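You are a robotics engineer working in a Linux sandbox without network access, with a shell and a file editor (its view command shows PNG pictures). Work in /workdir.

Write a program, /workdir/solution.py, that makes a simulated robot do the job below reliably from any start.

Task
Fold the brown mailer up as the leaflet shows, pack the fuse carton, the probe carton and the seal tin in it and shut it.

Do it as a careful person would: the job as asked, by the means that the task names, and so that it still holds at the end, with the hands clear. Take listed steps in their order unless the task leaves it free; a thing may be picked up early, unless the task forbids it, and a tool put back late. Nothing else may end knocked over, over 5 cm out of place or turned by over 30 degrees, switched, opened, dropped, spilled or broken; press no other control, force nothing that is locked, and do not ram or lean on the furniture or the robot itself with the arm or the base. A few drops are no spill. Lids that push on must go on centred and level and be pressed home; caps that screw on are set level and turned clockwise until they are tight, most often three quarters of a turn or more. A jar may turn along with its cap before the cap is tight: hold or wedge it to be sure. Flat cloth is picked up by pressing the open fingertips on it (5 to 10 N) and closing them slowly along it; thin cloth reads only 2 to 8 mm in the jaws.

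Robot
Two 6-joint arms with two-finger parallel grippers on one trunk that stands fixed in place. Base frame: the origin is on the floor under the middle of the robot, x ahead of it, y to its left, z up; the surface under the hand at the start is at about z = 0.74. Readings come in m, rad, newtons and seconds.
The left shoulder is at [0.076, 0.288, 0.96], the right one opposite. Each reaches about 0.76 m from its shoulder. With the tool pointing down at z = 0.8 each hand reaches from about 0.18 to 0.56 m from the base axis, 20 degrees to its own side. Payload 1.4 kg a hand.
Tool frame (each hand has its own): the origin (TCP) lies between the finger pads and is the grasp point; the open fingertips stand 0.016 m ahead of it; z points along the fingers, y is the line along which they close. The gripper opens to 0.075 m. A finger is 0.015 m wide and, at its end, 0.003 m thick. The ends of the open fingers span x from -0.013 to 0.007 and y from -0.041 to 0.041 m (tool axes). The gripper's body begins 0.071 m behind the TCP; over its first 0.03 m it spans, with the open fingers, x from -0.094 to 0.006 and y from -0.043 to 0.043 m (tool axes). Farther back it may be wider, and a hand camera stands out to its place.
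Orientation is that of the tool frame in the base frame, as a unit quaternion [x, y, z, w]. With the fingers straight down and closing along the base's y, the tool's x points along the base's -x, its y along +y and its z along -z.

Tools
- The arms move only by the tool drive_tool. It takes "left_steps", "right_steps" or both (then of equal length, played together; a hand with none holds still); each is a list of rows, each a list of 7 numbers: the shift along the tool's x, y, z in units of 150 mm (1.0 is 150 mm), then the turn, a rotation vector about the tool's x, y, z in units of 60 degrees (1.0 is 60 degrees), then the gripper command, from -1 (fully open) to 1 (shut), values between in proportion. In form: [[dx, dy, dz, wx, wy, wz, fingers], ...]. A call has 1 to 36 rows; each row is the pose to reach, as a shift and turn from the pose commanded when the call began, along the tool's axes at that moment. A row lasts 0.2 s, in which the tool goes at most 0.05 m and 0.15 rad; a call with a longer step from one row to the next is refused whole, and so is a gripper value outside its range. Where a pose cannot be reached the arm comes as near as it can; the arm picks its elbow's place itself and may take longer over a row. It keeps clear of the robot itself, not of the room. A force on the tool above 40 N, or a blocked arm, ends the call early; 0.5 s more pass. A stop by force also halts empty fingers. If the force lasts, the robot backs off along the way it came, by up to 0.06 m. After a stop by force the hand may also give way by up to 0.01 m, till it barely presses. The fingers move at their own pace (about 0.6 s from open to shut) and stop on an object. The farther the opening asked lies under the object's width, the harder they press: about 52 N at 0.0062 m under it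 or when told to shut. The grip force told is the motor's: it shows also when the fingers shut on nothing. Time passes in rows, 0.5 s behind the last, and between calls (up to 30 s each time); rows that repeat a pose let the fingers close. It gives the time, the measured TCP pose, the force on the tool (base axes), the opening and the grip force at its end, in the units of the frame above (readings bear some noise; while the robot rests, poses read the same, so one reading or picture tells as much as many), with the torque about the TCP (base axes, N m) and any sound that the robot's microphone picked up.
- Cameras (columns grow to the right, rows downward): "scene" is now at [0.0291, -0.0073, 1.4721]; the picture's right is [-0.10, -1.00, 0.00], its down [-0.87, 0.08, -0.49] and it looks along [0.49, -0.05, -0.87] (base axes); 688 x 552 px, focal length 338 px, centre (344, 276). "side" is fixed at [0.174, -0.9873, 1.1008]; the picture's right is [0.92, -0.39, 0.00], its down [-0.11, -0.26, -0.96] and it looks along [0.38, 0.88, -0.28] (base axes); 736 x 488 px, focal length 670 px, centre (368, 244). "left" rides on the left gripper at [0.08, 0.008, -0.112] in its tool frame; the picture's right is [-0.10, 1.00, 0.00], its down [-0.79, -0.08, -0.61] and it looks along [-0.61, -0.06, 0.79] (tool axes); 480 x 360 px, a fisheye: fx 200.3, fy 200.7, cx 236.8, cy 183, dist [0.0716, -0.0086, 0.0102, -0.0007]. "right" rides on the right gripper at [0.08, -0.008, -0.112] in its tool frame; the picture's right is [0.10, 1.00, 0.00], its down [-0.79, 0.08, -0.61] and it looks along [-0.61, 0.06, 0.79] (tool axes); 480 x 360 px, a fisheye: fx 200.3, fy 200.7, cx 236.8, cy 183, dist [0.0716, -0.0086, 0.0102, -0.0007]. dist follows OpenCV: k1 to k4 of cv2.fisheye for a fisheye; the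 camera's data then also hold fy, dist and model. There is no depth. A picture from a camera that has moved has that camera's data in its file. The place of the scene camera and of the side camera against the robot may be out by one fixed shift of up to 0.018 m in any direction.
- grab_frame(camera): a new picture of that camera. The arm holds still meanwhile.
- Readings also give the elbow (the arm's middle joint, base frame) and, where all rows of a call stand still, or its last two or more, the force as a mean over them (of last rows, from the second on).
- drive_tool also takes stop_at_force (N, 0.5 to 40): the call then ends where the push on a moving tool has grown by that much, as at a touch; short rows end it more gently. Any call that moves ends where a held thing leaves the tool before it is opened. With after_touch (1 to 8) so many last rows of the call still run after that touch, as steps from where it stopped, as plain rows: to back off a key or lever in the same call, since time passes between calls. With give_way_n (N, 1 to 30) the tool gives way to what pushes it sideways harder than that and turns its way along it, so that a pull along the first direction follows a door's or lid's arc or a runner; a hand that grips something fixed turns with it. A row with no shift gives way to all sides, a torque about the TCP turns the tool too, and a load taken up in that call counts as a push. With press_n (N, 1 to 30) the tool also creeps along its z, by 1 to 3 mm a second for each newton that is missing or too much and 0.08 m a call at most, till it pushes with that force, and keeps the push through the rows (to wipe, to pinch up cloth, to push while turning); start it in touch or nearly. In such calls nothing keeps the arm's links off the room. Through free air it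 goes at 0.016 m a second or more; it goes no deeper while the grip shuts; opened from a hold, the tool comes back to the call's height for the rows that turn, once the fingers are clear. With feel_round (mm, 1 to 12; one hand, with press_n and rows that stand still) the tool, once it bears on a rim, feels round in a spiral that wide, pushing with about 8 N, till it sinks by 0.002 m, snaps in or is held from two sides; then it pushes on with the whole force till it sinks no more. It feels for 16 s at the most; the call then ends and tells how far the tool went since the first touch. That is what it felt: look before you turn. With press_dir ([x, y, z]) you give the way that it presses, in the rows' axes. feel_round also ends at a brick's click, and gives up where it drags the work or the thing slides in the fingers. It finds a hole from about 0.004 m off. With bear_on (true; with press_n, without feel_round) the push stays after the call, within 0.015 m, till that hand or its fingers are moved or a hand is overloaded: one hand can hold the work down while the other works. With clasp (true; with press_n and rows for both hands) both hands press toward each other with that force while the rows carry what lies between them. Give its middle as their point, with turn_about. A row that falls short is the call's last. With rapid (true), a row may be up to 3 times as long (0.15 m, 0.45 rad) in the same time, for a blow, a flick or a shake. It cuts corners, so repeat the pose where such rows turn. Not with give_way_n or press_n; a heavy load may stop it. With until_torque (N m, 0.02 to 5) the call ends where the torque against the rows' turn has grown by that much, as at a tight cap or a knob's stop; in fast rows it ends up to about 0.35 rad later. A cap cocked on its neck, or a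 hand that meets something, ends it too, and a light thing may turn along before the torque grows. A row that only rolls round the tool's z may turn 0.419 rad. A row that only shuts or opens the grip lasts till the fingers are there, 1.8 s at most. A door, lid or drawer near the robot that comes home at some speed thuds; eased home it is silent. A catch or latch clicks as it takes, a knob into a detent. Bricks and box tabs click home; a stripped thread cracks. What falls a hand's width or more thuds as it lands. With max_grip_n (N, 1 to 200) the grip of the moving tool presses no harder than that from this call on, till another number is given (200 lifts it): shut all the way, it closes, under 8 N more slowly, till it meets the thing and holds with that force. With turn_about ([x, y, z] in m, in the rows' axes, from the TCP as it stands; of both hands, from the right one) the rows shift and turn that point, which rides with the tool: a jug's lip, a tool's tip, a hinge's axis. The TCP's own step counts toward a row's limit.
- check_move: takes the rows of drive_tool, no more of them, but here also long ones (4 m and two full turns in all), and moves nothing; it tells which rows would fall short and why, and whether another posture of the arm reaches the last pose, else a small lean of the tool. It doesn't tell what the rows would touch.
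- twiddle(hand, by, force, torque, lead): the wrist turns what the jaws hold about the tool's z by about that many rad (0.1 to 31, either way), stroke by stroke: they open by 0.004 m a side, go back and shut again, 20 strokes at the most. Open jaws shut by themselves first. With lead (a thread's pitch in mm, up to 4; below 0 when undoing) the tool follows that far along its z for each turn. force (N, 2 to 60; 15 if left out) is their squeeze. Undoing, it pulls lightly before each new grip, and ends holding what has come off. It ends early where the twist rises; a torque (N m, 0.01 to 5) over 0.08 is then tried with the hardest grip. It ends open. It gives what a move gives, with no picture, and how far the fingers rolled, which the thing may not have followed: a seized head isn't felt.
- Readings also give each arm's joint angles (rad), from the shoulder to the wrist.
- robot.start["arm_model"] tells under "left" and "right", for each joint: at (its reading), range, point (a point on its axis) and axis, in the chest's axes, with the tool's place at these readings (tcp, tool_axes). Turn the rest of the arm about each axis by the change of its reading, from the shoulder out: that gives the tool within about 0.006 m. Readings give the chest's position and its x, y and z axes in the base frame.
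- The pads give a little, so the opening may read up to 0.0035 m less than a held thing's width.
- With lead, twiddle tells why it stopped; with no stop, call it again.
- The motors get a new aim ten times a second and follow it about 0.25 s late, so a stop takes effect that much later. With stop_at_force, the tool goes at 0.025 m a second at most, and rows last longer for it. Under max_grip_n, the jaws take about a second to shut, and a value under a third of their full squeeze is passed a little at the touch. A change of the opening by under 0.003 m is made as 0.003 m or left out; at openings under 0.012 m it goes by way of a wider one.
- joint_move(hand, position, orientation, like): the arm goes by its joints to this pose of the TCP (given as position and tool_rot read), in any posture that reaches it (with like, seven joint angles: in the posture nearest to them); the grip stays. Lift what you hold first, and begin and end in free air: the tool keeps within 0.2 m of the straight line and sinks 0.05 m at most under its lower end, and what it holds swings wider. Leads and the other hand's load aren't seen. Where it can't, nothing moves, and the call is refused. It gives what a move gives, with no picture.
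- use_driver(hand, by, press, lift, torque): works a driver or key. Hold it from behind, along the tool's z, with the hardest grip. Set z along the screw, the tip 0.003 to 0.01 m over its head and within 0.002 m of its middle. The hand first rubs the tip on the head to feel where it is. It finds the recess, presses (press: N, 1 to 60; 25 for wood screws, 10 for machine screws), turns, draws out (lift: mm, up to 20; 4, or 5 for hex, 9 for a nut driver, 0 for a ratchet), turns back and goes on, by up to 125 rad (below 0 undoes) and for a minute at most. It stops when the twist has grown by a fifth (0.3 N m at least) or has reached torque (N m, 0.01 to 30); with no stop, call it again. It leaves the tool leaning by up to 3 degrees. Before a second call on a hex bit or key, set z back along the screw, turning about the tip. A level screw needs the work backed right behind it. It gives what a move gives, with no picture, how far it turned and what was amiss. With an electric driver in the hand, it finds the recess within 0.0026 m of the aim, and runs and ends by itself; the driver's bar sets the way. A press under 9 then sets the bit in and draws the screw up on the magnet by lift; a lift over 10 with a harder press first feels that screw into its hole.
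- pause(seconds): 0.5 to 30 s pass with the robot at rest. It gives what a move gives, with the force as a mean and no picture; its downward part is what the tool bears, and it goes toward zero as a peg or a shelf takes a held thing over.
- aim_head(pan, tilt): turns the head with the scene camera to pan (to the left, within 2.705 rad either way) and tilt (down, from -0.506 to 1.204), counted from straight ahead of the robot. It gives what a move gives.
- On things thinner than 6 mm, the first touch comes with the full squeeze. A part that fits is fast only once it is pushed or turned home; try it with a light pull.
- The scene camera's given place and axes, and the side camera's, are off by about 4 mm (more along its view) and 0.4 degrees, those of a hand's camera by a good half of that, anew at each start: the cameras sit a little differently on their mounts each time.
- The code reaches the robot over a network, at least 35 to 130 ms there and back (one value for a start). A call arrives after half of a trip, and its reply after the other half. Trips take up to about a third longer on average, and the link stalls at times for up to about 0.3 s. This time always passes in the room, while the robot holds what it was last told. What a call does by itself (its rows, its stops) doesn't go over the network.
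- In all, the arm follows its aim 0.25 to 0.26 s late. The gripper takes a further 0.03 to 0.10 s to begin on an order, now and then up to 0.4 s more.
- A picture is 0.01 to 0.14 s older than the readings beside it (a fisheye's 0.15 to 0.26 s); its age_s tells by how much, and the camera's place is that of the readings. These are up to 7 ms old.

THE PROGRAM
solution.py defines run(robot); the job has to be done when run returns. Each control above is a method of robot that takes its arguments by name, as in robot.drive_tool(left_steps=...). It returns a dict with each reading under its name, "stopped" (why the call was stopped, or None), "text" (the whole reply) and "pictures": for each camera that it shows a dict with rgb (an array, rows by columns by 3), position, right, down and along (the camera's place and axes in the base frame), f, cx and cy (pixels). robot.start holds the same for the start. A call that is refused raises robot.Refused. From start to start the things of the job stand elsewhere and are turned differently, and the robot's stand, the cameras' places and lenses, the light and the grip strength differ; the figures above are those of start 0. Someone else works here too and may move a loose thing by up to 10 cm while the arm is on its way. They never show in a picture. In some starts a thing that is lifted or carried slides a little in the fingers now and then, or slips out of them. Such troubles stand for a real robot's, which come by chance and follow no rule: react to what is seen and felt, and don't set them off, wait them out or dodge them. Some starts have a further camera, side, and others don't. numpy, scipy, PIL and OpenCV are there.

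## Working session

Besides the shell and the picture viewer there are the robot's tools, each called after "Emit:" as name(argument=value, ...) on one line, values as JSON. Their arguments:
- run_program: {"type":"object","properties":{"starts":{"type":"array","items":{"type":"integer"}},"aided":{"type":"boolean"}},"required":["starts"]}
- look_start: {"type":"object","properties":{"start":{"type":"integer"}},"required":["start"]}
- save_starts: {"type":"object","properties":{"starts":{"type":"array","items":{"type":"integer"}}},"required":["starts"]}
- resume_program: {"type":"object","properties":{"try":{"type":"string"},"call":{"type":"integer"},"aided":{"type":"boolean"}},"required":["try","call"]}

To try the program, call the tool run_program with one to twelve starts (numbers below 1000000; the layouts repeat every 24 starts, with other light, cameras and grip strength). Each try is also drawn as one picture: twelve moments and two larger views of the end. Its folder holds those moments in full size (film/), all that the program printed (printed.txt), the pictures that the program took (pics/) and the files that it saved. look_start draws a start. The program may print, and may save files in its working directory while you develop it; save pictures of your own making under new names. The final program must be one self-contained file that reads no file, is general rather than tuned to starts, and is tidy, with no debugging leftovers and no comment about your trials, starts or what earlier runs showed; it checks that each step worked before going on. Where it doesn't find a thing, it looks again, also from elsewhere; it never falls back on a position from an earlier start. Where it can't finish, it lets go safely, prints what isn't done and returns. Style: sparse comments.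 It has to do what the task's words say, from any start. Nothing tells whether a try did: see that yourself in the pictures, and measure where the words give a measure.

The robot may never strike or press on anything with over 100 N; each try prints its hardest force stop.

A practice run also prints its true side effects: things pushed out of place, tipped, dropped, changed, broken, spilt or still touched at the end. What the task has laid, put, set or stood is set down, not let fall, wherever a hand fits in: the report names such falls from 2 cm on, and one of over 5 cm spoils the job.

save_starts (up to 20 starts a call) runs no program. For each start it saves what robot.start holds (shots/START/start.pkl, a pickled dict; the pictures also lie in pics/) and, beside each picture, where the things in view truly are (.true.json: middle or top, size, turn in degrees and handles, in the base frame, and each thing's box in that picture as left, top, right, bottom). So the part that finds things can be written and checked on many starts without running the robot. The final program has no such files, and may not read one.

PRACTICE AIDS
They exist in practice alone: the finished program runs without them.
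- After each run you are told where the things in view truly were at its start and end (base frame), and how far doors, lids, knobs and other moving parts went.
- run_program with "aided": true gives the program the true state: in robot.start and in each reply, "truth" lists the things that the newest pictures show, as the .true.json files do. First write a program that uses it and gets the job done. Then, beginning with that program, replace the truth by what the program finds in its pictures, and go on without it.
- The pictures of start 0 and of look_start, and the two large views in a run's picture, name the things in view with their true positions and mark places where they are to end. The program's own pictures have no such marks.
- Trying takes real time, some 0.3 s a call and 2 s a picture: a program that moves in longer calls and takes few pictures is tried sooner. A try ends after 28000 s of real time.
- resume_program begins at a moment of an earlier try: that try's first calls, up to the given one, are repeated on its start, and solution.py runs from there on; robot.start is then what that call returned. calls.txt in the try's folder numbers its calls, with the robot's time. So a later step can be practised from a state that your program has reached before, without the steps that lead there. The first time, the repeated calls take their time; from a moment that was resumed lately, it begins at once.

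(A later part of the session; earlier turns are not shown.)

```bash
cd /workdir; cat dev/src/g_bench.py; cat dev/harness.py
```

```text
def pointing(heading, tilt, camera):
    """Tool axes: fingers leaning from straight down toward heading by tilt, camera toward the given side."""
    return axes(unit(heading) * sind(tilt) - EZ * cosd(tilt), camera)


def fingertip(place, R, toward, width=0.0, force=(0, 0, 0)):
    """The aim that touches a place with the corner of the fingertips that leads toward a direction."""
    local = R.T @ toward
    point = vec(-2.5 + 8.5 * np.tanh(6 * local[0]), (width / 2 + 3) * np.tanh(6 * local[1]), 16)
    return aim_at(place, R, width, point, force)


def between(keys, count):
    spots = np.linspace(0, len(keys) - 1, count)
    legs = np.minimum(spots.astype(int), max(len(keys) - 2, 0))
    keys = [pose(R=R) for R in list(keys) + [keys[-1]]]
    return [blend(keys[i], keys[i + 1], t - i)[:3, :3] for i, t in zip(legs, spots)]


def swing(start, goal, pivot=(0, 0, 0), turn=None):
    """Poses on the bench from start to goal along which the pivot goes straight."""
    turn = wrap(yaw_of(goal) - yaw_of(start)) if turn is None else turn
    a, b = apply(start, pivot), apply(goal, pivot)
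    turns = [rot(EZ, yaw_of(start) + t * turn) for t in np.linspace(0, 1, 13)]
    return [pose(place - R @ vec(*pivot), R) for place, R in zip(np.linspace(a, b, 13), turns)]


def drag(step, panel, spot):
    """The bench's friction per unit of it, as force and torque, on a panel that is pressed at a spot and makes a step."""
    outline = np.array(PANELS[panel][3])
    low, high = outline.min(0), outline.max(0)
    u, v = (spot[:2] - low) / (high - low)
    corners = block(*zip(low, high), [0])
    forces = np.outer((1 - u, u), (1 - v, v)).reshape(4, 1) * [unit(way) for way in apply(step, corners) - corners]
    return np.r_[forces.sum(0)[:2], np.cross(corners, forces)[:, 2].sum()]


def pulls(spots, wrench):
    """The least forces at spots that add up to a force and torque."""
    levers = np.hstack([[(1, 0), (0, 1), (-y, x)] for x, y, _ in spots])
    return np.linalg.lstsq(levers, wrench, None)[0].reshape(-1, 2)


class Bench:
    """The robot at its bench, with what it knows of the things there."""

    def __init__(self, robot):
        self.robot = robot
        self.rig = Rig(robot)
        self.eyes = Eyes(self.rig)
        self.box, self.items = None, make_items()
        self.stand, self.limits = None, None
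        self.standing = balls(block(range(560, 700, 40), range(-700, 0, 40), range(760, 1000, 40)), 30.0)
        self.rng = np.random.default_rng(0)

    @property
    def fixtures(self):
        return np.vstack([self.standing] + [item.balls() for item in self.items if item.T is not None and not item.packed])

    def obstacles(self):
        return [self.fixtures] if self.box is None else [self.fixtures, card_balls(self.box)]

    def around(self, arm, *boxes, touched=()):
        """All that stands up from the bench and is in an arm's way."""
        partner = self.rig.other(arm).shape().balls() + (0, 0, 0, 14)
        return np.vstack([self.fixtures, partner] + [card_balls(box, touched, False) for box in boxes or [self.box]])

    def move(self, arm, *way, speed=60.0, **options):
        return self.rig.move({arm: way}, speed, **options)

    def arrive(self, arm, *way, within=12.0, **options):
        """Moves a hand and makes sure that it has ended at its aim."""
        self.move(arm, *way, **options)
        if np.linalg.norm(arm.spot(way[-1].point) - way[-1].spot()) > within:
            raise Failed(f"the {arm.name} hand is off its place")

    def travel(self, arm, goal, margin=15.0):
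        self.rig.travel(arm, goal, self.obstacles(), margin)

    def approach(self, arm, aim, back):
        """Brings a hand to just before its aim, making sure on the way that the mailer has stayed put."""
        need = min(6, self.room(arm, aim, self.standing) - 2)
        back = next((t * back for t in (1, 0.7, 0.4) if self.room(arm, aim.shifted(t * back), self.standing) > need), 0.2 * back)
        self.free(arm)
        self.travel(arm, aim.but(force=(0, 0, 0)).shifted(back))
        if not self.rig.other(arm).engaged:
            self.confirm(arm)
        arm.engaged = True
        self.arrive(arm, aim.but(force=(0, 0, 0)).shifted(3 * unit(back)), speed=50, within=16)

    def confirm(self, arm, allowed=4.0):
        shift, turn = gap(self.box.T, self.look("scene", arm.name).T)
        if max(shift, 1.6 * turn) > allowed:
            raise Moved("the mailer has moved")

    def withdraw(self, arm, by=None):
        aim = arm.aim.but(force=(0, 0, 0))
        by = -35 * aim.T[:3, 2] if by is None else by
        way = [end for end in (aim.shifted(t * by) for t in (0.3, 0.65, 1)) if arm.reaches(end)]
        self.move(arm, aim, *way, speed=80, max_grip_n=200)
        arm.engaged = False

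    def free(self, arm):
        """Takes a hand off whatever it presses on or holds."""
        if not arm.engaged:
            return
        here = Aim(arm.T, arm.aim.width, point=arm.aim.point)
        if arm.width > here.width + 1.5:
            self.move(arm, here, here.shifted(3 * EZ).but(width=min(arm.width + 26, OPEN)), still=3)
        else:
            self.move(arm, here, speed=80, still=0)
        self.withdraw(arm, (85 if arm.aim.width > here.width else 45) * unit(EZ - here.T[:3, 2]))

    def park(self, *arms):
        arms = arms or sorted(self.rig.arms.values(), key=lambda arm: -arm.T[2, 3])
        for arm in arms:
            self.free(arm)
        for arm in arms:
            aside = Aim(pose((230, arm.side * 520, 1000), axes(-EZ, vec(-1, -arm.side * 0.7, 0))), arm.aim.width)
            if gap(arm.T, aside.T)[0] > 20:
                self.travel(arm, aside)

    def room(self, arm, aim, things):
        """How far an aim keeps from joint limits (a degree counts as 3 mm), furniture and things."""
        q = arm.chain.ik(aim.T)
        if q is None or arm.chain.slack(q) < 0 or apply(aim.T, TIP)[2] < BENCH - 2:
            return -100.0
        shape = Shape(arm.chain, q, aim.width)
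        return min(3 * arm.chain.slack(q), shape.from_furniture(tips=False), shape.from_balls(things))

    def stroke(self, arm, stations, keys, want=13.0, freedom=(1, 1, 1)):
        """Aims through the stations, each a way to place the hand and the things around it then.

        The hand turns through the key axes, which are bent as far as it takes to get room."""
        def aims(bends):
            turned = [R @ expm(np.radians(b)) for R, b in zip(keys, bends)]
            return [place(R) for (place, _), R in zip(stations, between(turned, len(stations)))]

        def score(bends, bar):
            cost, least = 0.12 * np.linalg.norm(bends), want
            for aim, (_, things) in zip(aims(bends), stations):
                least = min(least, self.room(arm, aim, things))
                if least - cost <= bar:
                    break
            return least - cost, least

        rng, bends = np.random.default_rng(1), np.zeros((len(keys), 3))
        best, least = score(bends, -np.inf)
        for i, size in enumerate(np.geomspace(20, 3, 240)):
            chosen = rng.random((len(keys), 1)) < 0.7
            if least >= want or i % 4 == 3:
                trial = bends * np.where(chosen, 1, 0.5)
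            else:
                trial = bends + chosen * size * vec(*freedom) * rng.standard_normal(bends.shape)
            result = score(trial, best) if np.any(trial != bends) else (best, least)
            if result[0] > best:
                (best, least), bends = result, trial
        self.last_room = least, np.linalg.norm(bends)
        if least < -10:
            raise Failed(f"the {arm.name} hand has no room")
        return aims(bends)

    def teaching_view(self, arm):
        """The hand's pose above the blank whose picture tells most about the arm."""
        k = 12 * HANDS.index(arm.name)
        cov = self.eyes.cov[k:k + 12, k:k + 12]
        things = np.vstack([*self.obstacles(), self.rig.other(arm).shape().balls() + (0, 0, 0, 30)])
        rim = np.vstack([apply(F, RIMS[name][1]) for name, F in self.box.frames().items()])
        best = (0, None)
        for _ in range(400):
            place = self.box.at(0, 50, 0) + self.rng.uniform((-150, -200, 70), (120, 200, 170))
            R = pointing(rot(EZ, self.rng.uniform(0, 360)) @ EX, self.rng.uniform(0, 60), self.rng.standard_normal(3))
            aim = Aim(pose(place, R), OPEN)
            sight = apply(inv(aim.T @ arm.mount), rim)
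            shown = np.mean((np.abs(sight[:, 0]) < 1.4 * sight[:, 2]) & (np.abs(sight[:, 1] + 0.3 * sight[:, 2]) < 0.8 * sight[:, 2]))
            if shown < 0.55 or arm.side * place[1] < -60 or self.room(arm, aim, things) < 40:
                continue
            q = arm.chain.ik(aim.T)
            camera = aim.T[:3, :3] @ arm.mount[:3, :3]
            A = np.hstack([arm.chain.jacobian(q, arm.mount[:3, 3])[1], block_diag(camera, camera)])
            A /= vec(1.5, 1.5, 1.5, 0.005, 0.005, 0.005)[:, None]
            gain = np.linalg.slogdet(np.eye(6) + A @ cov @ A.T)[1] * (0.5 + shown)
            best = max(best, (gain, aim), key=lambda pair: pair[0])
        return best[1]

    def calibrate(self, rounds=6):
        for _ in range(rounds):
            names = ["scene"]
            for arm in self.rig.arms.values():
                view = self.teaching_view(arm)
                if view is not None:
                    self.travel(arm, view, 30)
                    names.append(arm.name)
            fitted = self.eyes.learn([self.eyes.picture(name) for name in names], self.box)
            self.box = fitted or self.look()

    def look(self, *names, shift=8.0, loose=None, scan=None, guesses=()):
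        """Updates the mailer from new pictures; scan gives ranges for creases, guesses whole sets of angles."""
        self.pics = pics = [self.eyes.picture(name) for name in names or ["scene"]]
        scan = scan or {}
        springy = ("lid", "tuck") if self.box.angles["top-"] > 85 else ("lid", "tuck", "front", "back")
        loose = {k: 1.5 for k in springy if self.box.angles[k] > 5} | dict.fromkeys(scan, 4) | (loose or {})

        def fitted(box, slid, reach):
            for pic in pics:
                self.eyes.place(pic)
            return fit_mailer(pics, box, slid, loose, reach=reach)

        def unlikely(box):
            return mismatch(pics, box) + 0.8 * sum(abs(box.angles[k] - self.box.angles[k]) for k in CREASES)

        def scanned(box):
            box = min([box] + [box.but(angles) for angles in guesses], key=unlikely)
            for crease, (low, high) in scan.items():
                box = min((box.but({crease: a}) for a in np.arange(low, high + 1, 3.0)), key=unlikely)
            return box

        def tried(box, slid, reach):
            box = fitted(scanned(fitted(box, slid, reach)), shift, (7, 5, 3, 3, 2))
            box.mismatch, box.sight = unlikely(box), pics[0].match
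            return box

        found = [tried(scanned(self.box), shift, (10, 7, 5))]
        if found[0].match < 0.9:
            found += [tried(box, 25, (28, 20, 14, 10, 7, 5)) for box in (self.box, found[0])]
        if max(box.match for box in found) < 0.8:
            found.append(tried(relocate(pics[0], self.box), 25, (14, 10, 7, 5)))
        if max(box.sight for box in found) < 0.7 and self.box.angles["back"] < 20:
            found += [tried(self.box.but(T=blank.T), 25, (14, 10, 7, 5)) for blank in [find_blank(pics[:1])] if blank]
        best = min(found, key=lambda box: box.mismatch)
        if best.sight < 0.3:
            raise Failed("the mailer does not look as it should")
        self.box = best
        return best

    def dragging(self, arm, places, lean, camera):
        """Aims for a fingertip that goes through places, pointing away from its arm's foot."""
        outward = [unit((place - arm.chain.points[0]) * (1, 1, 0)) for place in places]
        return [fingertip(place, pointing(out, lean, rot(EZ, camera) @ -out), -EZ) for place, out in zip(places, outward)]

    def holds_for(self, boxes, arms):
        """For each arm a panel, a spot on it and a stance, such that the fingertips need little friction to slide the mailer."""
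        samples = [boxes[i] for i in np.linspace(0, len(boxes) - 1, 4).round().astype(int)]
        standing = [np.vstack([self.fixtures, card_balls(box, lying=False)]) for box in samples]
        spots = [(name, p) for name, p in PRESS_SPOTS if all(abs(self.box.angles[k]) < 3 for k in lineage(name))
                 and min(box.at(*p)[0] for box in samples) > self.limits[0][0] + 25]
        drags = np.array([[drag(inv(a.T) @ b.T, *spot) for a, b in (boxes[:2], boxes[-2:])] for spot in spots])

        @cache
        def stance(arm, i):
            for lean, camera in self.rng.permutation([(a, b) for a in (20, 35, 50) for b in (-80, 0, 80)]):
                aims = self.dragging(arm, [box.at(*spots[i][1]) for box in samples], lean, camera)
                if all(self.room(arm, aim, things) > 20 and arm.reaches(aim.shifted(40 * EZ)) for aim, things in zip(aims, standing)):
                    return lean, camera, [Shape(arm.chain, arm.chain.ik(aim.T), 0) for aim in aims]
            return None

        def cost(choice):
            places = [spots[i][1] for i in choice]
            need = max(np.linalg.norm(pulls(places, wrench), axis=1).max() for wrench in drags[list(choice)].sum(0))
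            return need + np.linalg.norm(np.mean(places, axis=0)) / 3000 - min(np.linalg.norm(places[0] - places[-1]), 300) / 2000

        for worst, choice in sorted((cost(choice), choice) for choice in permutations(range(len(spots)), len(arms)))[:2500]:
            if worst > 1.3 or not all(stance(arm, i) for arm, i in zip(arms, choice)):
                continue
            found = [stance(arm, i) for arm, i in zip(arms, choice)]
            if len(arms) == 1 or all(a.from_balls(b.balls(1)) > 35 for a, b in zip(found[0][2], found[1][2])):
                self.note(f"slide cost {worst:.2f} {[(spots[i][0], *map(int, spots[i][1][:2]), *map(int, own[:2])) for i, own in zip(choice, found)]}")
                return [(*spots[i], *own[:2]) for i, own in zip(choice, found)]
        return None

    def slide(self, poses, arms):
        """Takes the mailer through poses under pressed fingertips, if there are places on it that suit them."""
        boxes = [self.box.but(T=T) for T in poses]
        holds = self.holds_for(boxes, arms)
        if holds is None:
            return False
        steps = [inv(a) @ b for a, b in zip(poses, poses[1:])]
        forces = [pulls([hold[1] for hold in holds], sum(drag(step, *hold[:2]) for hold in holds)) for step in steps[:1] + steps]
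        ways = {}
        self.park(*[arm for arm in self.rig.arms.values() if arm not in arms[:1]])
        for k, (arm, (_, spot, lean, camera)) in enumerate(zip(arms, holds)):
            aims = self.dragging(arm, [box.at(*spot) for box in boxes], lean, camera)
            ways[arm] = [aim.but(force=8 * box.dir(*0.45 * pull[k], -1)) for aim, box, pull in zip(aims, boxes, forces)]
            self.approach(arm, aims[0], 30 * EZ)
        self.rig.move({arm: [way[0].but(force=-8 * EZ)] for arm, way in ways.items()}, speed=30)
        self.rig.move(ways, speed=70)
        for arm in arms:
            self.note("slid", arm)
        self.rig.move({arm: [arm.aim.shifted((arm.aim.spot() - arm.spot() + arm.aim.force) * (1, 1, 0))] for arm in arms}, speed=40)
        self.box = boxes[-1]
        ends = {arm: arm.aim.shifted((arm.spot() - arm.aim.spot()) * (1, 1, 0)).but(force=(0, 0, 0)) for arm in arms}
        self.rig.move({arm: [end, end.shifted(40 * EZ)] for arm, end in ends.items()}, speed=80)
        for arm in arms:
            arm.engaged = False
        return True
# development harness: exec'd by solution.py during experiments
import builtins
exec(open('/workdir/dev/env.py').read())
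_out=open('out.txt','w')
def log(*a): builtins.print(*a,file=_out,flush=True)
class Proxy:
    def __init__(s,robot,n=0): s._r=robot; s.start=robot.start; s.n=n; s.Refused=robot.Refused; s.rec=[]; s.truth=robot.start.get('truth'); s.t=robot.start.get('time_s',0)
    def __getattr__(s,k):
        f=getattr(s._r,k)
        def call(**a):
            r=f(**a); s.n+=1; s.t=r.get('time_s',s.t)
            if r.get('truth'): s.truth=r['truth']
            s.rec.append((s.n,k,a,r))
            if k in('drive_tool','pause','joint_move'):
                for l in r['text'].split('\n'):
                    if not any(w in l for w in('_position','_rot','_force:','_torque','_width','_joint','_elbow','chest','head pan','time_s','joints allow','mean force','mean torque','stops so far')): log(f'   ![{s.n}]',l[:220])
            return r
        return call
    def save(s): pickle.dump((s.start,s.rec),open('log.pkl','wb'))
import signal,threading
def watchdog(seconds):
    def bark():
        import faulthandler
        log('WATCHDOG'); faulthandler.dump_traceback(file=_out); os._exit(3)
    t=threading.Timer(seconds,bark); t.daemon=True; t.start()
watchdog(float(os.environ.get('DOG',6000)))
def checkpoint(job,name,**extra):
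    r=job.robot; job.robot=job.rig.robot=None; pics=job.__dict__.pop('pics',None)
    pickle.dump((r.n,dump_state(job),extra),open(f'cp_{name}.pkl','wb')); job.robot=job.rig.robot=r; job.pics=pics; log(f'== checkpoint {name} call {r.n} t={r.t:.0f}')
def dump_state(o):
    if type(o).__name__ in('Bench','Folder','Job','Rig','Eyes','Arm','Aim','Mailer','Chain','Item'): return ('OBJ',type(o).__name__,{k:dump_state(v) for k,v in vars(o).items() if k not in('rig','left','right','reply') or type(o).__name__ in('Bench','Folder','Job')})
    if isinstance(o,dict): return {k:dump_state(v) for k,v in o.items()}
    if isinstance(o,list): return [dump_state(v) for v in o]
    return o
def load_state(o):
    if isinstance(o,tuple) and len(o)==3 and isinstance(o[0],str) and o[0]=='OBJ':
        c=globals().get('Job',Folder) if o[1] in('Bench','Folder','Job') else globals()[o[1]];x=c.__new__(c);x.__dict__.update({k:load_state(v) for k,v in o[2].items()});return x
    if isinstance(o,dict): return {k:load_state(v) for k,v in o.items()}
    if isinstance(o,list): return [load_state(v) for v in o]
    return o
def restore(robot,path):
    n,state,extra=pickle.load(open('/workdir/runs/'+path+'.pkl','rb'));job=load_state(state)
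    job.robot=job.rig.robot=Proxy(robot,n);job.eyes.rig=job.rig;job.rig.left,job.rig.right=job.rig.arms.values();job.extra=extra;Rig.job=job;job.rig.__dict__.setdefault('clicks',0);job.rig.recovering=False;[a.__dict__.setdefault('unsure',False) for a in job.rig.arms.values()];return job
def tell(job,tag='',cam='scene',grab=True):
    if grab: job.robot.grab_frame(camera=cam)
    T={t['name']:t for t in job.robot.truth};b=T.get('brown mailer',{})
    log(f'[{job.robot.n}]',tag,'box',[round(1000*v) for v in b.get('centre',[])],b.get('yaw'),b.get('tilt'),' '.join(f"{SHORT[k[13:]]}={t['now']:.0f}" for k,t in T.items() if 'now' in t and abs(t['now'])>.6))
    return {SHORT[k[13:]]:t['now'] for k,t in T.items() if 'now' in t}
def say(job,arm,tag=''):
    B=inv(job.box.T);R=B[:3,:3]
    log(f'[{job.robot.n}]',tag,arm.name[0],'at',apply(B,arm.spot()),'off',R@(arm.spot()-arm.aim.spot()),'push',R@arm.push(),'felt',-R@arm.felt[:3],'w %.1f'%arm.width)
def _note(job,tag,arm=None,cam=None):
    if arm: say(job,arm,tag)
    if not arm and tag!='found': log(f'[{job.robot.n}] -- {tag}')
    if not job.robot.truth: return
    if tag=='found':
        T={t['name']:t for t in job.robot.truth}
        log(f'[{job.robot.n}] found',' | '.join(f"{i.name[:4]} "+('None' if i.T is None else f"{i.T[:2,3]} {yaw_of(i.T):.0f}{' IN'+str(apply(inv(job.box.T),i.T[:3,3])) if i.packed else ''}")+(f" ({[round(1000*v) for v in T[i.name]['centre']]} {T[i.name].get('yaw')} {T[i.name].get('tilt')})" if i.name in T else '') for i in job.items))
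    elif arm and not os.environ.get('QUICK'): tell(job,tag,cam or arm.name)
Folder.note=_note
print=log
def drive(robot,first=0,last=99,cp=None,prepare=None):
    import traceback
    job=restore(robot,cp) if cp else Job(Proxy(robot));t0=time.time()
    Rig.job=job
    if prepare: prepare(job)
    try:
        for i,(name,f) in enumerate(job.stages()):
            if first<=i<=last:
                f();checkpoint(job,str(i+1));log('== DONE',i,name,f'real {time.time()-t0:.0f}')
                if i==0: log('stand',job.stand[:2,3],yaw_of(job.stand),'limits',np.array(job.limits).ravel(),'doubt',[round(job.eyes.doubt(a,a.chain.ik(pose((400,0,760),axes(-EZ,-EX)))),1) for a in job.rig.arms.values()])
    except Exception as e:
        log('== FAILED',name,repr(e)); log(''.join(traceback.format_tb(e.__traceback__)[-1 if isinstance(e,Failed) else -4:]))
        try: job.robot.grab_frame(camera='side' if 'side' in job.robot.start['pictures'] else 'scene'); job.park()
        except Exception as e: log('park',repr(e))
    return job
_stroke=Bench.stroke
def stance_of(job,R,mirror=1):
    z,x=job.box.T[:3,:3].T@R[:,2],job.box.T[:3,:3].T@R[:,0];c=x-z*x[2]/z[2]
    return tuple(int(round(v)) for v in(np.degrees(np.arctan2(z[1],mirror*z[0])),np.degrees(np.arccos(-z[2])),np.degrees(np.arctan2(c[1],mirror*c[0]))))
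def _logged_stroke(job,arm,stations,keys,*a,**k):
    way=None
    try: way=_stroke(job,arm,stations,keys,*a,**k);return way
    finally:
        if job.last_room[0]<4 or job.last_room[1]>25:
            log('   stroke',arm.name,'room %.0f bend %.0f'%job.last_room,[stance_of(job,R) for R in keys],'->',way and [stance_of(job,way[int(round(i))].T[:3,:3]) for i in np.linspace(0,len(way)-1,len(keys))])
            if os.environ.get('WHY'):
                for (p,th),R in zip(stations,between(keys,len(stations))): log('      ',stance_of(job,R),why(job,arm,p(R),th))
            if os.environ.get('SEARCH'): search(job,arm,stations,keys)
def why(job,arm,aim,things):
    q=arm.chain.ik(aim.T)
    if q is None: return 'no ik'
    S=Shape(arm.chain,q,aim.width);return 'joints %.0f furn %.0f stand %.0f other %.0f all %.0f'%(3*arm.chain.slack(q),S.from_furniture(False),S.from_balls(job.standing),S.from_balls(job.rig.other(arm).shape().balls()+(0,0,0,14)),S.from_balls(things))
def search(job,arm,stations,keys):
    rng=np.random.default_rng(0);idx=np.linspace(0,len(stations)-1,len(keys)).round().astype(int);found=[]
    def rooms(ks): return [job.room(arm,p(R),th) for (p,th),R in zip(stations,between(ks,len(stations)))]
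    log('      nominal',np.array(rooms(keys)))
    for i,R0 in zip(idx,keys):
        c=[]
        for _ in range(1500):
            R=job.axes(1,(rng.uniform(-180,180),75*rng.random()**.7,rng.uniform(-180,180)))[0];r=job.room(arm,stations[i][0](R),stations[i][1])
            c.append((min(r,16)-.03*gap(pose(R=R),pose(R=R0))[1],round(r),stance_of(job,R)))
        log('      key',i,[x[1:] for x in sorted(c,reverse=True)[:4]])
Bench.stroke=_logged_stroke
def compare(job,tag=''):
    T={t['name']:t for t in job.robot.truth or []};tr={SHORT[k[13:]]:t['now'] for k,t in T.items() if 'now' in t};b=job.box
    log(f'[{job.robot.n}] fit {tag} m={b.match:.2f} s={b.sight:.2f} n={sum(b.seen.values()):.0f}',b.T[:3,3],'%.1f'%yaw_of(b.T),'| true',[round(1000*v) for v in T.get('brown mailer',{}).get('centre',[])],T.get('brown mailer',{}).get('yaw'),' '.join(f'{k}={b.angles[k]:.0f}~{b.doubt[k]:.0f}({tr.get(k,np.nan):.0f})' for k in b.doubt if b.doubt[k]>1.5 or abs(b.angles[k]-tr.get(k,b.angles[k]))>3 or k in job.asked))
    for p in job.pics: cv2.imwrite(f'fit_{job.robot.n}_{p.name}.jpg',overlay(p,b,2)[...,::-1],[cv2.IMWRITE_JPEG_QUALITY,88])
_look=Bench.look
def _logged_look(job,*a,**k):
    b=_look(job,*a,**k);job.asked=list(k.get('scan') or [])+list(k.get('loose') or [])
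    compare(job)
    return b
Bench.look=_logged_look

_travel=Rig.travel
def _logged_travel(rig,arm,goal,things,margin=15.):
    try: return _travel(rig,arm,goal,things,margin)
    except Failed:
        for tag,aim in(('from',arm.aim),('to',goal)):
            q=arm.chain.ik(aim.T)
            if q is None: log('   travel',tag,'no ik',aim.T[:3,3]); continue
            S=Shape(arm.chain,q,aim.width);log('   travel',tag,aim.T[:3,3],np.degrees(q).round(),'slack %.0f furn %.0f things %.0f partner %.0f'%(arm.chain.slack(q),S.from_furniture(),S.from_balls(np.vstack(things)),S.from_balls(rig.other(arm).shape().balls())))
        raise
Rig.travel=_logged_travel

_drive=Rig.drive
def _logged_drive(rig,steps,options):
    text=_drive(rig,steps,options)
    if text is not None and 'held thing' not in text:
        job=rig.job;row=re.search(r'row (\d+)',text);row=int(row[1])-1 if row else -1
        for arm,own in steps.items():
            S=Shape(arm.chain,arm.read_q+arm.offset,arm.width);aim,_,C=own[min(row,len(own)-1)];qc=arm.chain.ik(C);qa=arm.chain.ik(aim.T)
            log('     stop',arm.name,'tip',apply(S.T,TIP).round(),'aim',apply(aim.T,TIP).round(),'cmd',apply(C,TIP).round(),'q',np.degrees(arm.read_q).round(),'qc',None if qc is None else np.degrees(qc).round(),'furn %.0f stand %.0f fix %.0f other %.0f'%(S.from_furniture(False),S.from_balls(job.standing),S.from_balls(job.fixtures),S.from_balls(rig.other(arm).shape().balls())),'felt',arm.felt[:3].round(),[f.name for f in __import__('traceback').extract_stack() if 'src' in f.filename][-6:-3])
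    return text
Rig.drive=_logged_drive
```

```bash
cd /workdir; cat dev/sec.py; ls runs | tail -30; python3 dev/sec.py 061_start11 'drawn' 75 | cut -c1-200
```

```text
# sec.py RUN 'from regex' NLINES : compact log excerpt (right side angles or left)
import sys,re
L=open(f'/workdir/runs/{sys.argv[1]}/out.txt').read().split('\n');i=next(k for k,l in enumerate(L) if re.search(sys.argv[2],l));keep=sys.argv[4] if len(sys.argv)>4 else '+'
out=[]
for l in L[i:i+int(sys.argv[3])]:
    if 'stroke' in l and 'bend 0 ' in l: continue
    m=re.match(r'\[(\d+)\] (.*?) box (\[.*?\]) (\S+) (\S+) (.*)',l)
    if m:
        a=dict(x.split('=') for x in m[6].split());g=lambda k:a.get(k,'.')
        s=f" | box {m[3]} {m[4]} t{m[5]} o/t/i {g('outer'+keep)}/{g('top'+keep)}/{g('inner'+keep)} ears {g('front_ear'+keep)},{g('back_ear'+keep)} f/b {g('front')},{g('back')}"
        out[-1]+=s;continue
    l=re.sub(r'felt \[.*?\] ','',l);l=re.sub(r'(-?\d+)\.\d*(?=[ \]])',r'\1',l) if ' at [' in l else l;l=re.sub(r'\[ +','[',re.sub(' +',' ',l))
    out.append(l[:210])
print('\n'.join(out))
052_start15
052_start16
052_start18
052_start2
052_start20
052_start23
052_start4
052_start7
052_start8
052_start9
053_start20
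054_start20
055_start11
055_start12
055_start13
055_start15
055_start16
055_start18
055_start19
055_start20
055_start23
055_start4
055_start7
055_start9
056_start11
057_start11
058_start11
059_start11
060_start11
061_start11
[408] front drawn l at [-100 -39 67] off [0 -0 1] push [1 0 -8] w 0.0 | box [434, 10, 741] -89.0 t0 o/t/i 42/26/6 ears .,. f/b 92,.
[414] fit m=0.98 s=1.00 n=334 [440.7 4.9 739.9] -89.9 | true [434, 10, 741] -89.0 
[417] back drawn l at [-97 35 67 ] off [1 -2 0] push [-0 0 -7] w 0.0 | box [434, 10, 742] -89.0 t0 o/t/i ./26/6 ears .,. f/b .,92
[424] fit m=0.99 s=1.00 n=276 [441. 5.7 739.9] -89.8 | true [434, 10, 741] -89.0 
[429] fit m=0.99 s=1.00 n=337 [440.1 5.9 739.9] -89.9 | true [434, 10, 741] -90.0 front=82~0(82) back=81~0(81) outer+=39~0(nan) top+=28~3(26) inner+=8~3(6)
[432] half r at [55 -11 88] off [4 -3 -7] push [-2 1 -2] w 74.5 | box [434, 10, 741] -90.0 t0 o/t/i 91/53/15 ears 95,95 f/b 80,80
[434] more r at [62 -2 40] off [-0 5 4] push [-0 0 -3] w 37.6 | box [434, 10, 741] -90.0 t0 o/t/i 91/59/80 ears 95,95 f/b 80,80
[436] rolled r at [87 -3 33] off [-3 4 2] push [0 -1 1] w 12.9 | box [434, 10, 741] -90.0 t0 o/t/i 90/59/113 ears 90,90 f/b 81,81
[439] astride r at [88 -23 76] off [-2 -1 4] push [0 1 -2] w 27.0 | box [435, 10, 741] -89.0 t0 o/t/i 90/52/110 ears 90,90 f/b 81,81
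[441] shut r at [94 -22 74] off [-0 -0 2] push [-1 1 -6] w 8.4 | box [435, 11, 741] -89.0 t0 o/t/i 90/57/123 ears 90,90 f/b 82,82
[443] pressed r at [94 -25 69] off [-1 -3 -2] push [-2 0 -29] w 8.4 | box [435, 11, 741] -89.0 t0 o/t/i 90/59/120 ears 90,90 f/b 82,82
[450] front drawn l at [-100 -47 69] off [2 -9 3 ] push [2 2 -10] w 0.0 | box [435, 11, 741] -89.0 t0 o/t/i 90/60/119 ears 90,90 f/b 82,82
 ![456] stopped in row 9 (left hand): the arm was blocked; the commanded pose is now the measured one
 stop left tip [498. 80. 813.] aim [485. 84. 805.] cmd [414. 103. 730.] q [15. 35. 127. -37. 50. -43.] qc [16. 38. 131. -23. 51. -41.] furn 23 stand 389 fix 157 other 109 ['seat', 'right_wall', 'bear'
[460] back drawn l at [-100 44 68] off [-2 7 1] push [-0 -2 -5] w 0.0 | box [438, 12, 741] -90.0 t0 o/t/i 90/61/119 ears 90,90 f/b .,83
[462] eased r at [91 -24 67] off [-2 -2 -4] push [-1 -0 -27] w 12.5 | box [438, 12, 741] -90.0 t0 o/t/i 90/70/107 ears 90,90 f/b .,91
[464] pressed r at [91 -24 67] off [-3 -2 -4] push [-1 -0 -27] w 12.5 | box [438, 12, 741] -90.0 t0 o/t/i 90/69/107 ears 90,90 f/b .,91
[466] eased r at [91 -24 67] off [-3 -2 -4] push [-1 -0 -27] w 12.5 | box [438, 12, 741] -90.0 t0 o/t/i 90/69/107 ears 90,90 f/b .,91
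[468] pressed r at [91 -23 67] off [-4 -1 -4] push [-1 -0 -27] w 12.2 | box [438, 12, 741] -90.0 t0 o/t/i 90/70/107 ears 90,90 f/b .,91
[476] front drawn l at [-101 -38 68] off [1 0 1] push [1 0 -8] w 0.0 | box [438, 12, 741] -89.0 t0 o/t/i 90/69/110 ears 90,90 f/b 91,91
[483] back drawn l at [-105 16 42] off [-7 -21 -24] push [-0 -0 -2] w 0.0 | box [438, 12, 741] -89.0 t0 o/t/i 90/70/110 ears 90,90 f/b .,91
[485] eased r at [90 -24 67] off [-3 -2 -4] push [-1 -0 -26] w 12.5 | box [438, 12, 742] -89.0 t0 o/t/i 90/70/107 ears 90,90 f/b .,91
[487] pressed r at [92 -24 67] off [-3 -2 -4] push [-1 -0 -26] w 9.9 | box [437, 12, 742] -89.0 t0 o/t/i 90/69/110 ears 90,90 f/b .,91
[489] eased r at [89 -24 67] off [-4 -2 -4] push [-1 -1 -26] w 12.9 | box [436, 13, 741] -88.0 t0 o/t/i 90/70/109 ears 90,90 f/b .,91
[491] pressed r at [91 -24 67] off [-4 -2 -4] push [-1 -1 -26] w 8.7 | box [436, 14, 742] -88.0 t0 o/t/i 90/70/110 ears 90,90 f/b .,91
[498] front drawn l at [-102 -48 68] off [0 -10 2] push [2 2 -9] w 0.0 | box [436, 14, 742] -88.0 t0 o/t/i 90/70/110 ears 90,90 f/b 87,91
[505] back drawn l at [-104 10 35] off [-6 -27 -31] push [-0 0 -1] w 0.0 | box [435, 14, 741] -88.0 t0 o/t/i 90/71/110 ears 90,90 f/b .,91
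[507] eased r at [89 -24 67] off [-4 -2 -4] push [-1 -0 -26] w 12.9 | box [435, 14, 741] -88.0 t0 o/t/i 90/70/109 ears 90,90 f/b .,91
[509] pressed r at [90 -24 67] off [-5 -2 -4] push [-1 -0 -26] w 10.3 | box [435, 14, 741] -88.0 t0 o/t/i 90/69/110 ears 90,90 f/b .,91
[511] eased r at [89 -24 67] off [-5 -2 -4] push [-1 -1 -26] w 13.3 | box [435, 14, 741] -88.0 t0 o/t/i 90/70/109 ears 90,90 f/b .,91
[514] -- roll the right side in
 ![515] stopped in row 3 (right hand): the held thing left the tool; the commanded pose is now the measured one
== FAILED the right side Failed('the mailer does not look as it should')
 File "/workdir/dev/src/g_bench.py", line 234, in look
 raise Failed("the mailer does not look as it should")
```

```bash
cd /workdir; python3 dev/sec.py 060_start11 '^\[' 60 | cut -c1-180; echo; python3 dev/sec.py 059_start11 'rolled r' 45 | cut -c1-180
```

```text
[439] shut r at [94 -22 72] off [-0 -0 0] push [0 -0 -5] w 8.4 | box [434, 10, 741] -89.0 t0 o/t/i 90/58/122 ears 90,90 f/b 82,82
[441] pinned r at [94 -24 69] off [-0 -2 -2] push [-1 -0 -26] w 8.7 | box [434, 10, 741] -89.0 t0 o/t/i 90/60/120 ears 90,90 f/b 82,82
[447] front drawn l at [-101 -38 68] off [0 0 1] push [1 3 -17] w 0.0 | box [434, 10, 741] -89.0 t0 o/t/i 90/63/117 ears 90,90 f/b 91,83
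[448] scene l at [-101 -38 68] off [0 0 1] push [1 3 -17] w 0.0 | box [434, 10, 741] -89.0 t0 o/t/i 90/63/117 ears 90,90 f/b 91,83
[451] front released l at [-126 -37 105] off [1 1 0] push [-0 -0 0] w 0.0 | box [434, 10, 742] -89.0 t0 o/t/i 90/64/116 ears 90,90 f/b 91,83
 ![455] stopped in row 10 (left hand): the arm was blocked; the commanded pose is now the measured one
 stop left tip [488. 79. 810.] aim [485. 84. 805.] cmd [387. 112. 710.] q [15. 35. 128. -37. 49. -43.] qc [16. 40. 132. -20. 52. -41.] furn 19 stand 392 fix 153 other 160 ['right_w
 ![458] stopped in row 8 (left hand): the arm was blocked; the commanded pose is now the measured one
 stop left tip [487. 80. 809.] aim [485. 84. 805.] cmd [407. 108. 722.] q [15. 35. 128. -37. 49. -43.] qc [15. 39. 131. -21. 51. -41.] furn 19 stand 392 fix 152 other 159 ['right_w
[461] back drawn l at [-95 36 65] off [2 -1 -1] push [-1 -3 -10 ] w 0.0 | box [436, 11, 741] -89.0 t0 o/t/i 90/68/112 ears 90,90 f/b .,91
[462] scene l at [-95 36 65] off [2 -1 -1] push [-1 -3 -10 ] w 0.0 | box [436, 11, 741] -89.0 t0 o/t/i 90/68/112 ears 90,90 f/b .,91
[464] pressed r at [92 -22 67] off [-2 -0 -4] push [-2 -1 -29] w 8.7 | box [436, 11, 741] -89.0 t0 o/t/i 90/68/112 ears 90,90 f/b .,91
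[465] scene r at [92 -22 67] off [-2 -0 -4] push [-2 -1 -29] w 8.7 | box [436, 11, 741] -89.0 t0 o/t/i 90/68/112 ears 90,90 f/b .,91
[467] grip 7 r at [92 -22 67] off [-2 -0 -4] push [-2 -1 -29 ] w 9.1 | box [436, 11, 741] -89.0 t0 o/t/i 90/68/112 ears 90,90 f/b .,91
[469] grip 4 r at [92 -22 67] off [-2 -0 -4] push [-2 -1 -28] w 9.1 | box [436, 11, 741] -89.0 t0 o/t/i 90/68/112 ears 90,90 f/b .,91
[470] scene r at [92 -22 67] off [-2 -0 -4] push [-2 -1 -28] w 9.1 | box [436, 11, 741] -89.0 t0 o/t/i 90/68/112 ears 90,90 f/b .,91
[472] open r at [89 -22 67] off [-3 -0 -4] push [-1 -1 -25] w 16.0 | box [436, 11, 741] -89.0 t0 o/t/i 90/73/100 ears 90,90 f/b .,91
[473] scene r at [89 -22 67] off [-3 -0 -4] push [-1 -1 -25] w 16.0 | box [436, 11, 741] -89.0 t0 o/t/i 90/73/100 ears 90,90 f/b .,91
[475] shut r at [91 -19 72] off [-4 2 0] push [-2 -0 -19] w 8.7 | box [436, 12, 741] -89.0 t0 o/t/i 90/70/110 ears 90,90 f/b .,91
[476] scene r at [91 -19 72] off [-4 2 0] push [-2 -0 -19] w 8.7 | box [436, 12, 741] -89.0 t0 o/t/i 90/70/110 ears 90,90 f/b .,91
[478] pinned r at [92 -22 68] off [-2 -0 -3] push [-0 -1 -24] w 8.7 | box [436, 12, 741] -89.0 t0 o/t/i 90/70/110 ears 90,90 f/b .,91
[485] front drawn l at [-103 -42 69] off [-0 -3 3 ] push [2 4 -17] w 0.0 | box [436, 12, 741] -89.0 t0 o/t/i 90/71/109 ears 90,90 f/b 90,91
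[486] scene l at [-103 -42 69] off [-0 -3 3 ] push [2 4 -17] w 0.0 | box [436, 12, 741] -89.0 t0 o/t/i 90/71/109 ears 90,90 f/b 90,91
[489] front released l at [-128 -42 107] off [0 -0 0] push [-0 -0 0] w 0.0 | box [436, 12, 742] -89.0 t0 o/t/i 90/71/109 ears 90,90 f/b .,91
 ![493] stopped in row 10 (left hand): the arm was blocked; the commanded pose is now the measured one
 stop left tip [493. 82. 809.] aim [485. 84. 805.] cmd [387. 112. 710.] q [15. 35. 128. -37. 50. -44.] qc [16. 40. 132. -20. 52. -41.] furn 20 stand 391 fix 152 other 160 ['right_w
 ![496] stopped in row 8 (left hand): the arm was blocked; the commanded pose is now the measured one
 stop left tip [493. 83. 809.] aim [485. 84. 805.] cmd [403. 106. 722.] q [15. 35. 128. -38. 50. -43.] qc [16. 39. 131. -21. 51. -41.] furn 20 stand 391 fix 152 other 157 ['right_w
[499] back drawn l at [-99 40 66] off [-0 2 -0] push [-0 -3 -9] w 0.0 | box [437, 14, 741] -89.0 t0 o/t/i 90/72/108 ears 90,90 f/b .,91
[500] scene l at [-99 40 66] off [-0 2 -0] push [-0 -3 -9] w 0.0 | box [437, 14, 741] -89.0 t0 o/t/i 90/72/108 ears 90,90 f/b .,91
[502] pressed r at [90 -21 68] off [-4 0 -3] push [-1 -1 -28] w 8.7 | box [437, 14, 741] -89.0 t0 o/t/i 90/72/108 ears 90,90 f/b .,91
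[503] scene r at [90 -21 68] off [-4 0 -3] push [-1 -1 -28] w 8.7 | box [437, 14, 741] -89.0 t0 o/t/i 90/72/108 ears 90,90 f/b .,91
[505] grip 7 r at [90 -21 68] off [-4 0 -3] push [-1 -1 -28] w 8.7 | box [437, 14, 741] -89.0 t0 o/t/i 90/72/108 ears 90,90 f/b .,91
[507] grip 4 r at [90 -21 68 ] off [-4 0 -4 ] push [-1 -1 -28] w 8.7 | box [437, 14, 741] -89.0 t0 o/t/i 90/72/108 ears 90,90 f/b .,91

[434] rolled r at [89 -0 33] off [-1 8 2] push [0 -1 1] w 12.9 | box [434, 10, 741] -89.0 t0 o/t/i 90/60/115 ears 90,90 f/b 81,81
[437] astride r at [87 -22 76] off [-4 -0 4] push [0 1 -2] w 27.0 | box [434, 10, 741] -89.0 t0 o/t/i 89/54/108 ears 89,89 f/b 81,81
== checkpoint astride call 438 t=817
[439] shut r at [95 -21 72] off [-0 0 0] push [-0 -0 -5] w 8.7 | box [434, 10, 741] -89.0 t0 o/t/i 90/58/121 ears 90,90 f/b 82,82
[441] pinned r at [93 -22 73] off [-2 0 1] push [-1 -0 -13] w 8.7 | box [434, 10, 741] -89.0 t0 o/t/i 90/59/120 ears 90,90 f/b 82,82
[447] front drawn l at [-98 -49 69] off [3 -8 3 ] push [0 2 -13] w 0.0 | box [434, 10, 741] -89.0 t0 o/t/i 90/60/119 ears 90,90 f/b 82,82
[448] scene l at [-98 -49 69] off [3 -8 3 ] push [0 2 -13] w 0.0 | box [434, 10, 741] -89.0 t0 o/t/i 90/60/119 ears 90,90 f/b 82,82
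[451] front released l at [-123 -48 106] off [1 0 0] push [-1 -0 0] w 0.0 | box [434, 10, 741] -89.0 t0 o/t/i 90/61/119 ears 90,90 f/b 82,82
[455] back drawn l at [-97 50 71] off [0 10 4] push [-1 -4 -10 ] w 0.0 | box [434, 10, 741] -89.0 t0 o/t/i 90/61/119 ears 90,90 f/b .,83
[456] scene l at [-97 50 71] off [0 10 4] push [-1 -4 -10 ] w 0.0 | box [434, 10, 741] -89.0 t0 o/t/i 90/61/119 ears 90,90 f/b .,83
== checkpoint drawn call 457 t=844
[458] pressed r at [94 -24 68] off [-1 -2 -3] push [-2 -1 -28] w 8.7 | box [434, 10, 741] -89.0 t0 o/t/i 90/64/116 ears 90,90 f/b .,90
[460] grip 7 r at [93 -24 68 ] off [-1 -2 -4 ] push [-2 -0 -28] w 9.1 | box [434, 10, 741] -89.0 t0 o/t/i 90/65/115 ears 90,90 f/b .,90
[462] grip 4 r at [93 -24 67] off [-1 -2 -4] push [-2 -0 -28] w 9.1 | box [434, 10, 741] -89.0 t0 o/t/i 90/66/114 ears 90,90 f/b .,90
[464] open r at [90 -25 67] off [-2 -3 -4] push [-2 -0 -27] w 16.3 | box [434, 10, 741] -89.0 t0 o/t/i 90/71/102 ears 91,90 f/b .,91
[466] shut r at [91 -22 72] off [-4 -0 0] push [-2 0 -21 ] w 8.4 | box [434, 11, 741] -89.0 t0 o/t/i 90/69/111 ears 90,90 f/b .,91
[473] end r at [525 -210 245] off [-0 0 1] push [-0 -0 -1] w 34.6 | box [434, 11, 741] -89.0 t0 o/t/i ././. ears .,. f/b .,.
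== FAILED the right side Stop()
 File "/workdir/dev/src/z_job.py", line 301, in roll_side
 self.step(f"roll the {arm.name} side in", roll, locked, 4)
 ~~~~~~~~~^^^^^^^^^^^^^^^^^^^^^^^^^^^^^^^^^^^^^^^^^^^^^^^^^
 File "/workdir/dev/src/z_job.py", line 18, in step
 act()
 ~~~^^
 File "/workdir/dev/src/z_job.py", line 287, in roll
 self.seat(arm, m)
 ~~~~~~~~~^^^^^^^^
 File "solution.py", line 26, in trial
 raise Stop
```

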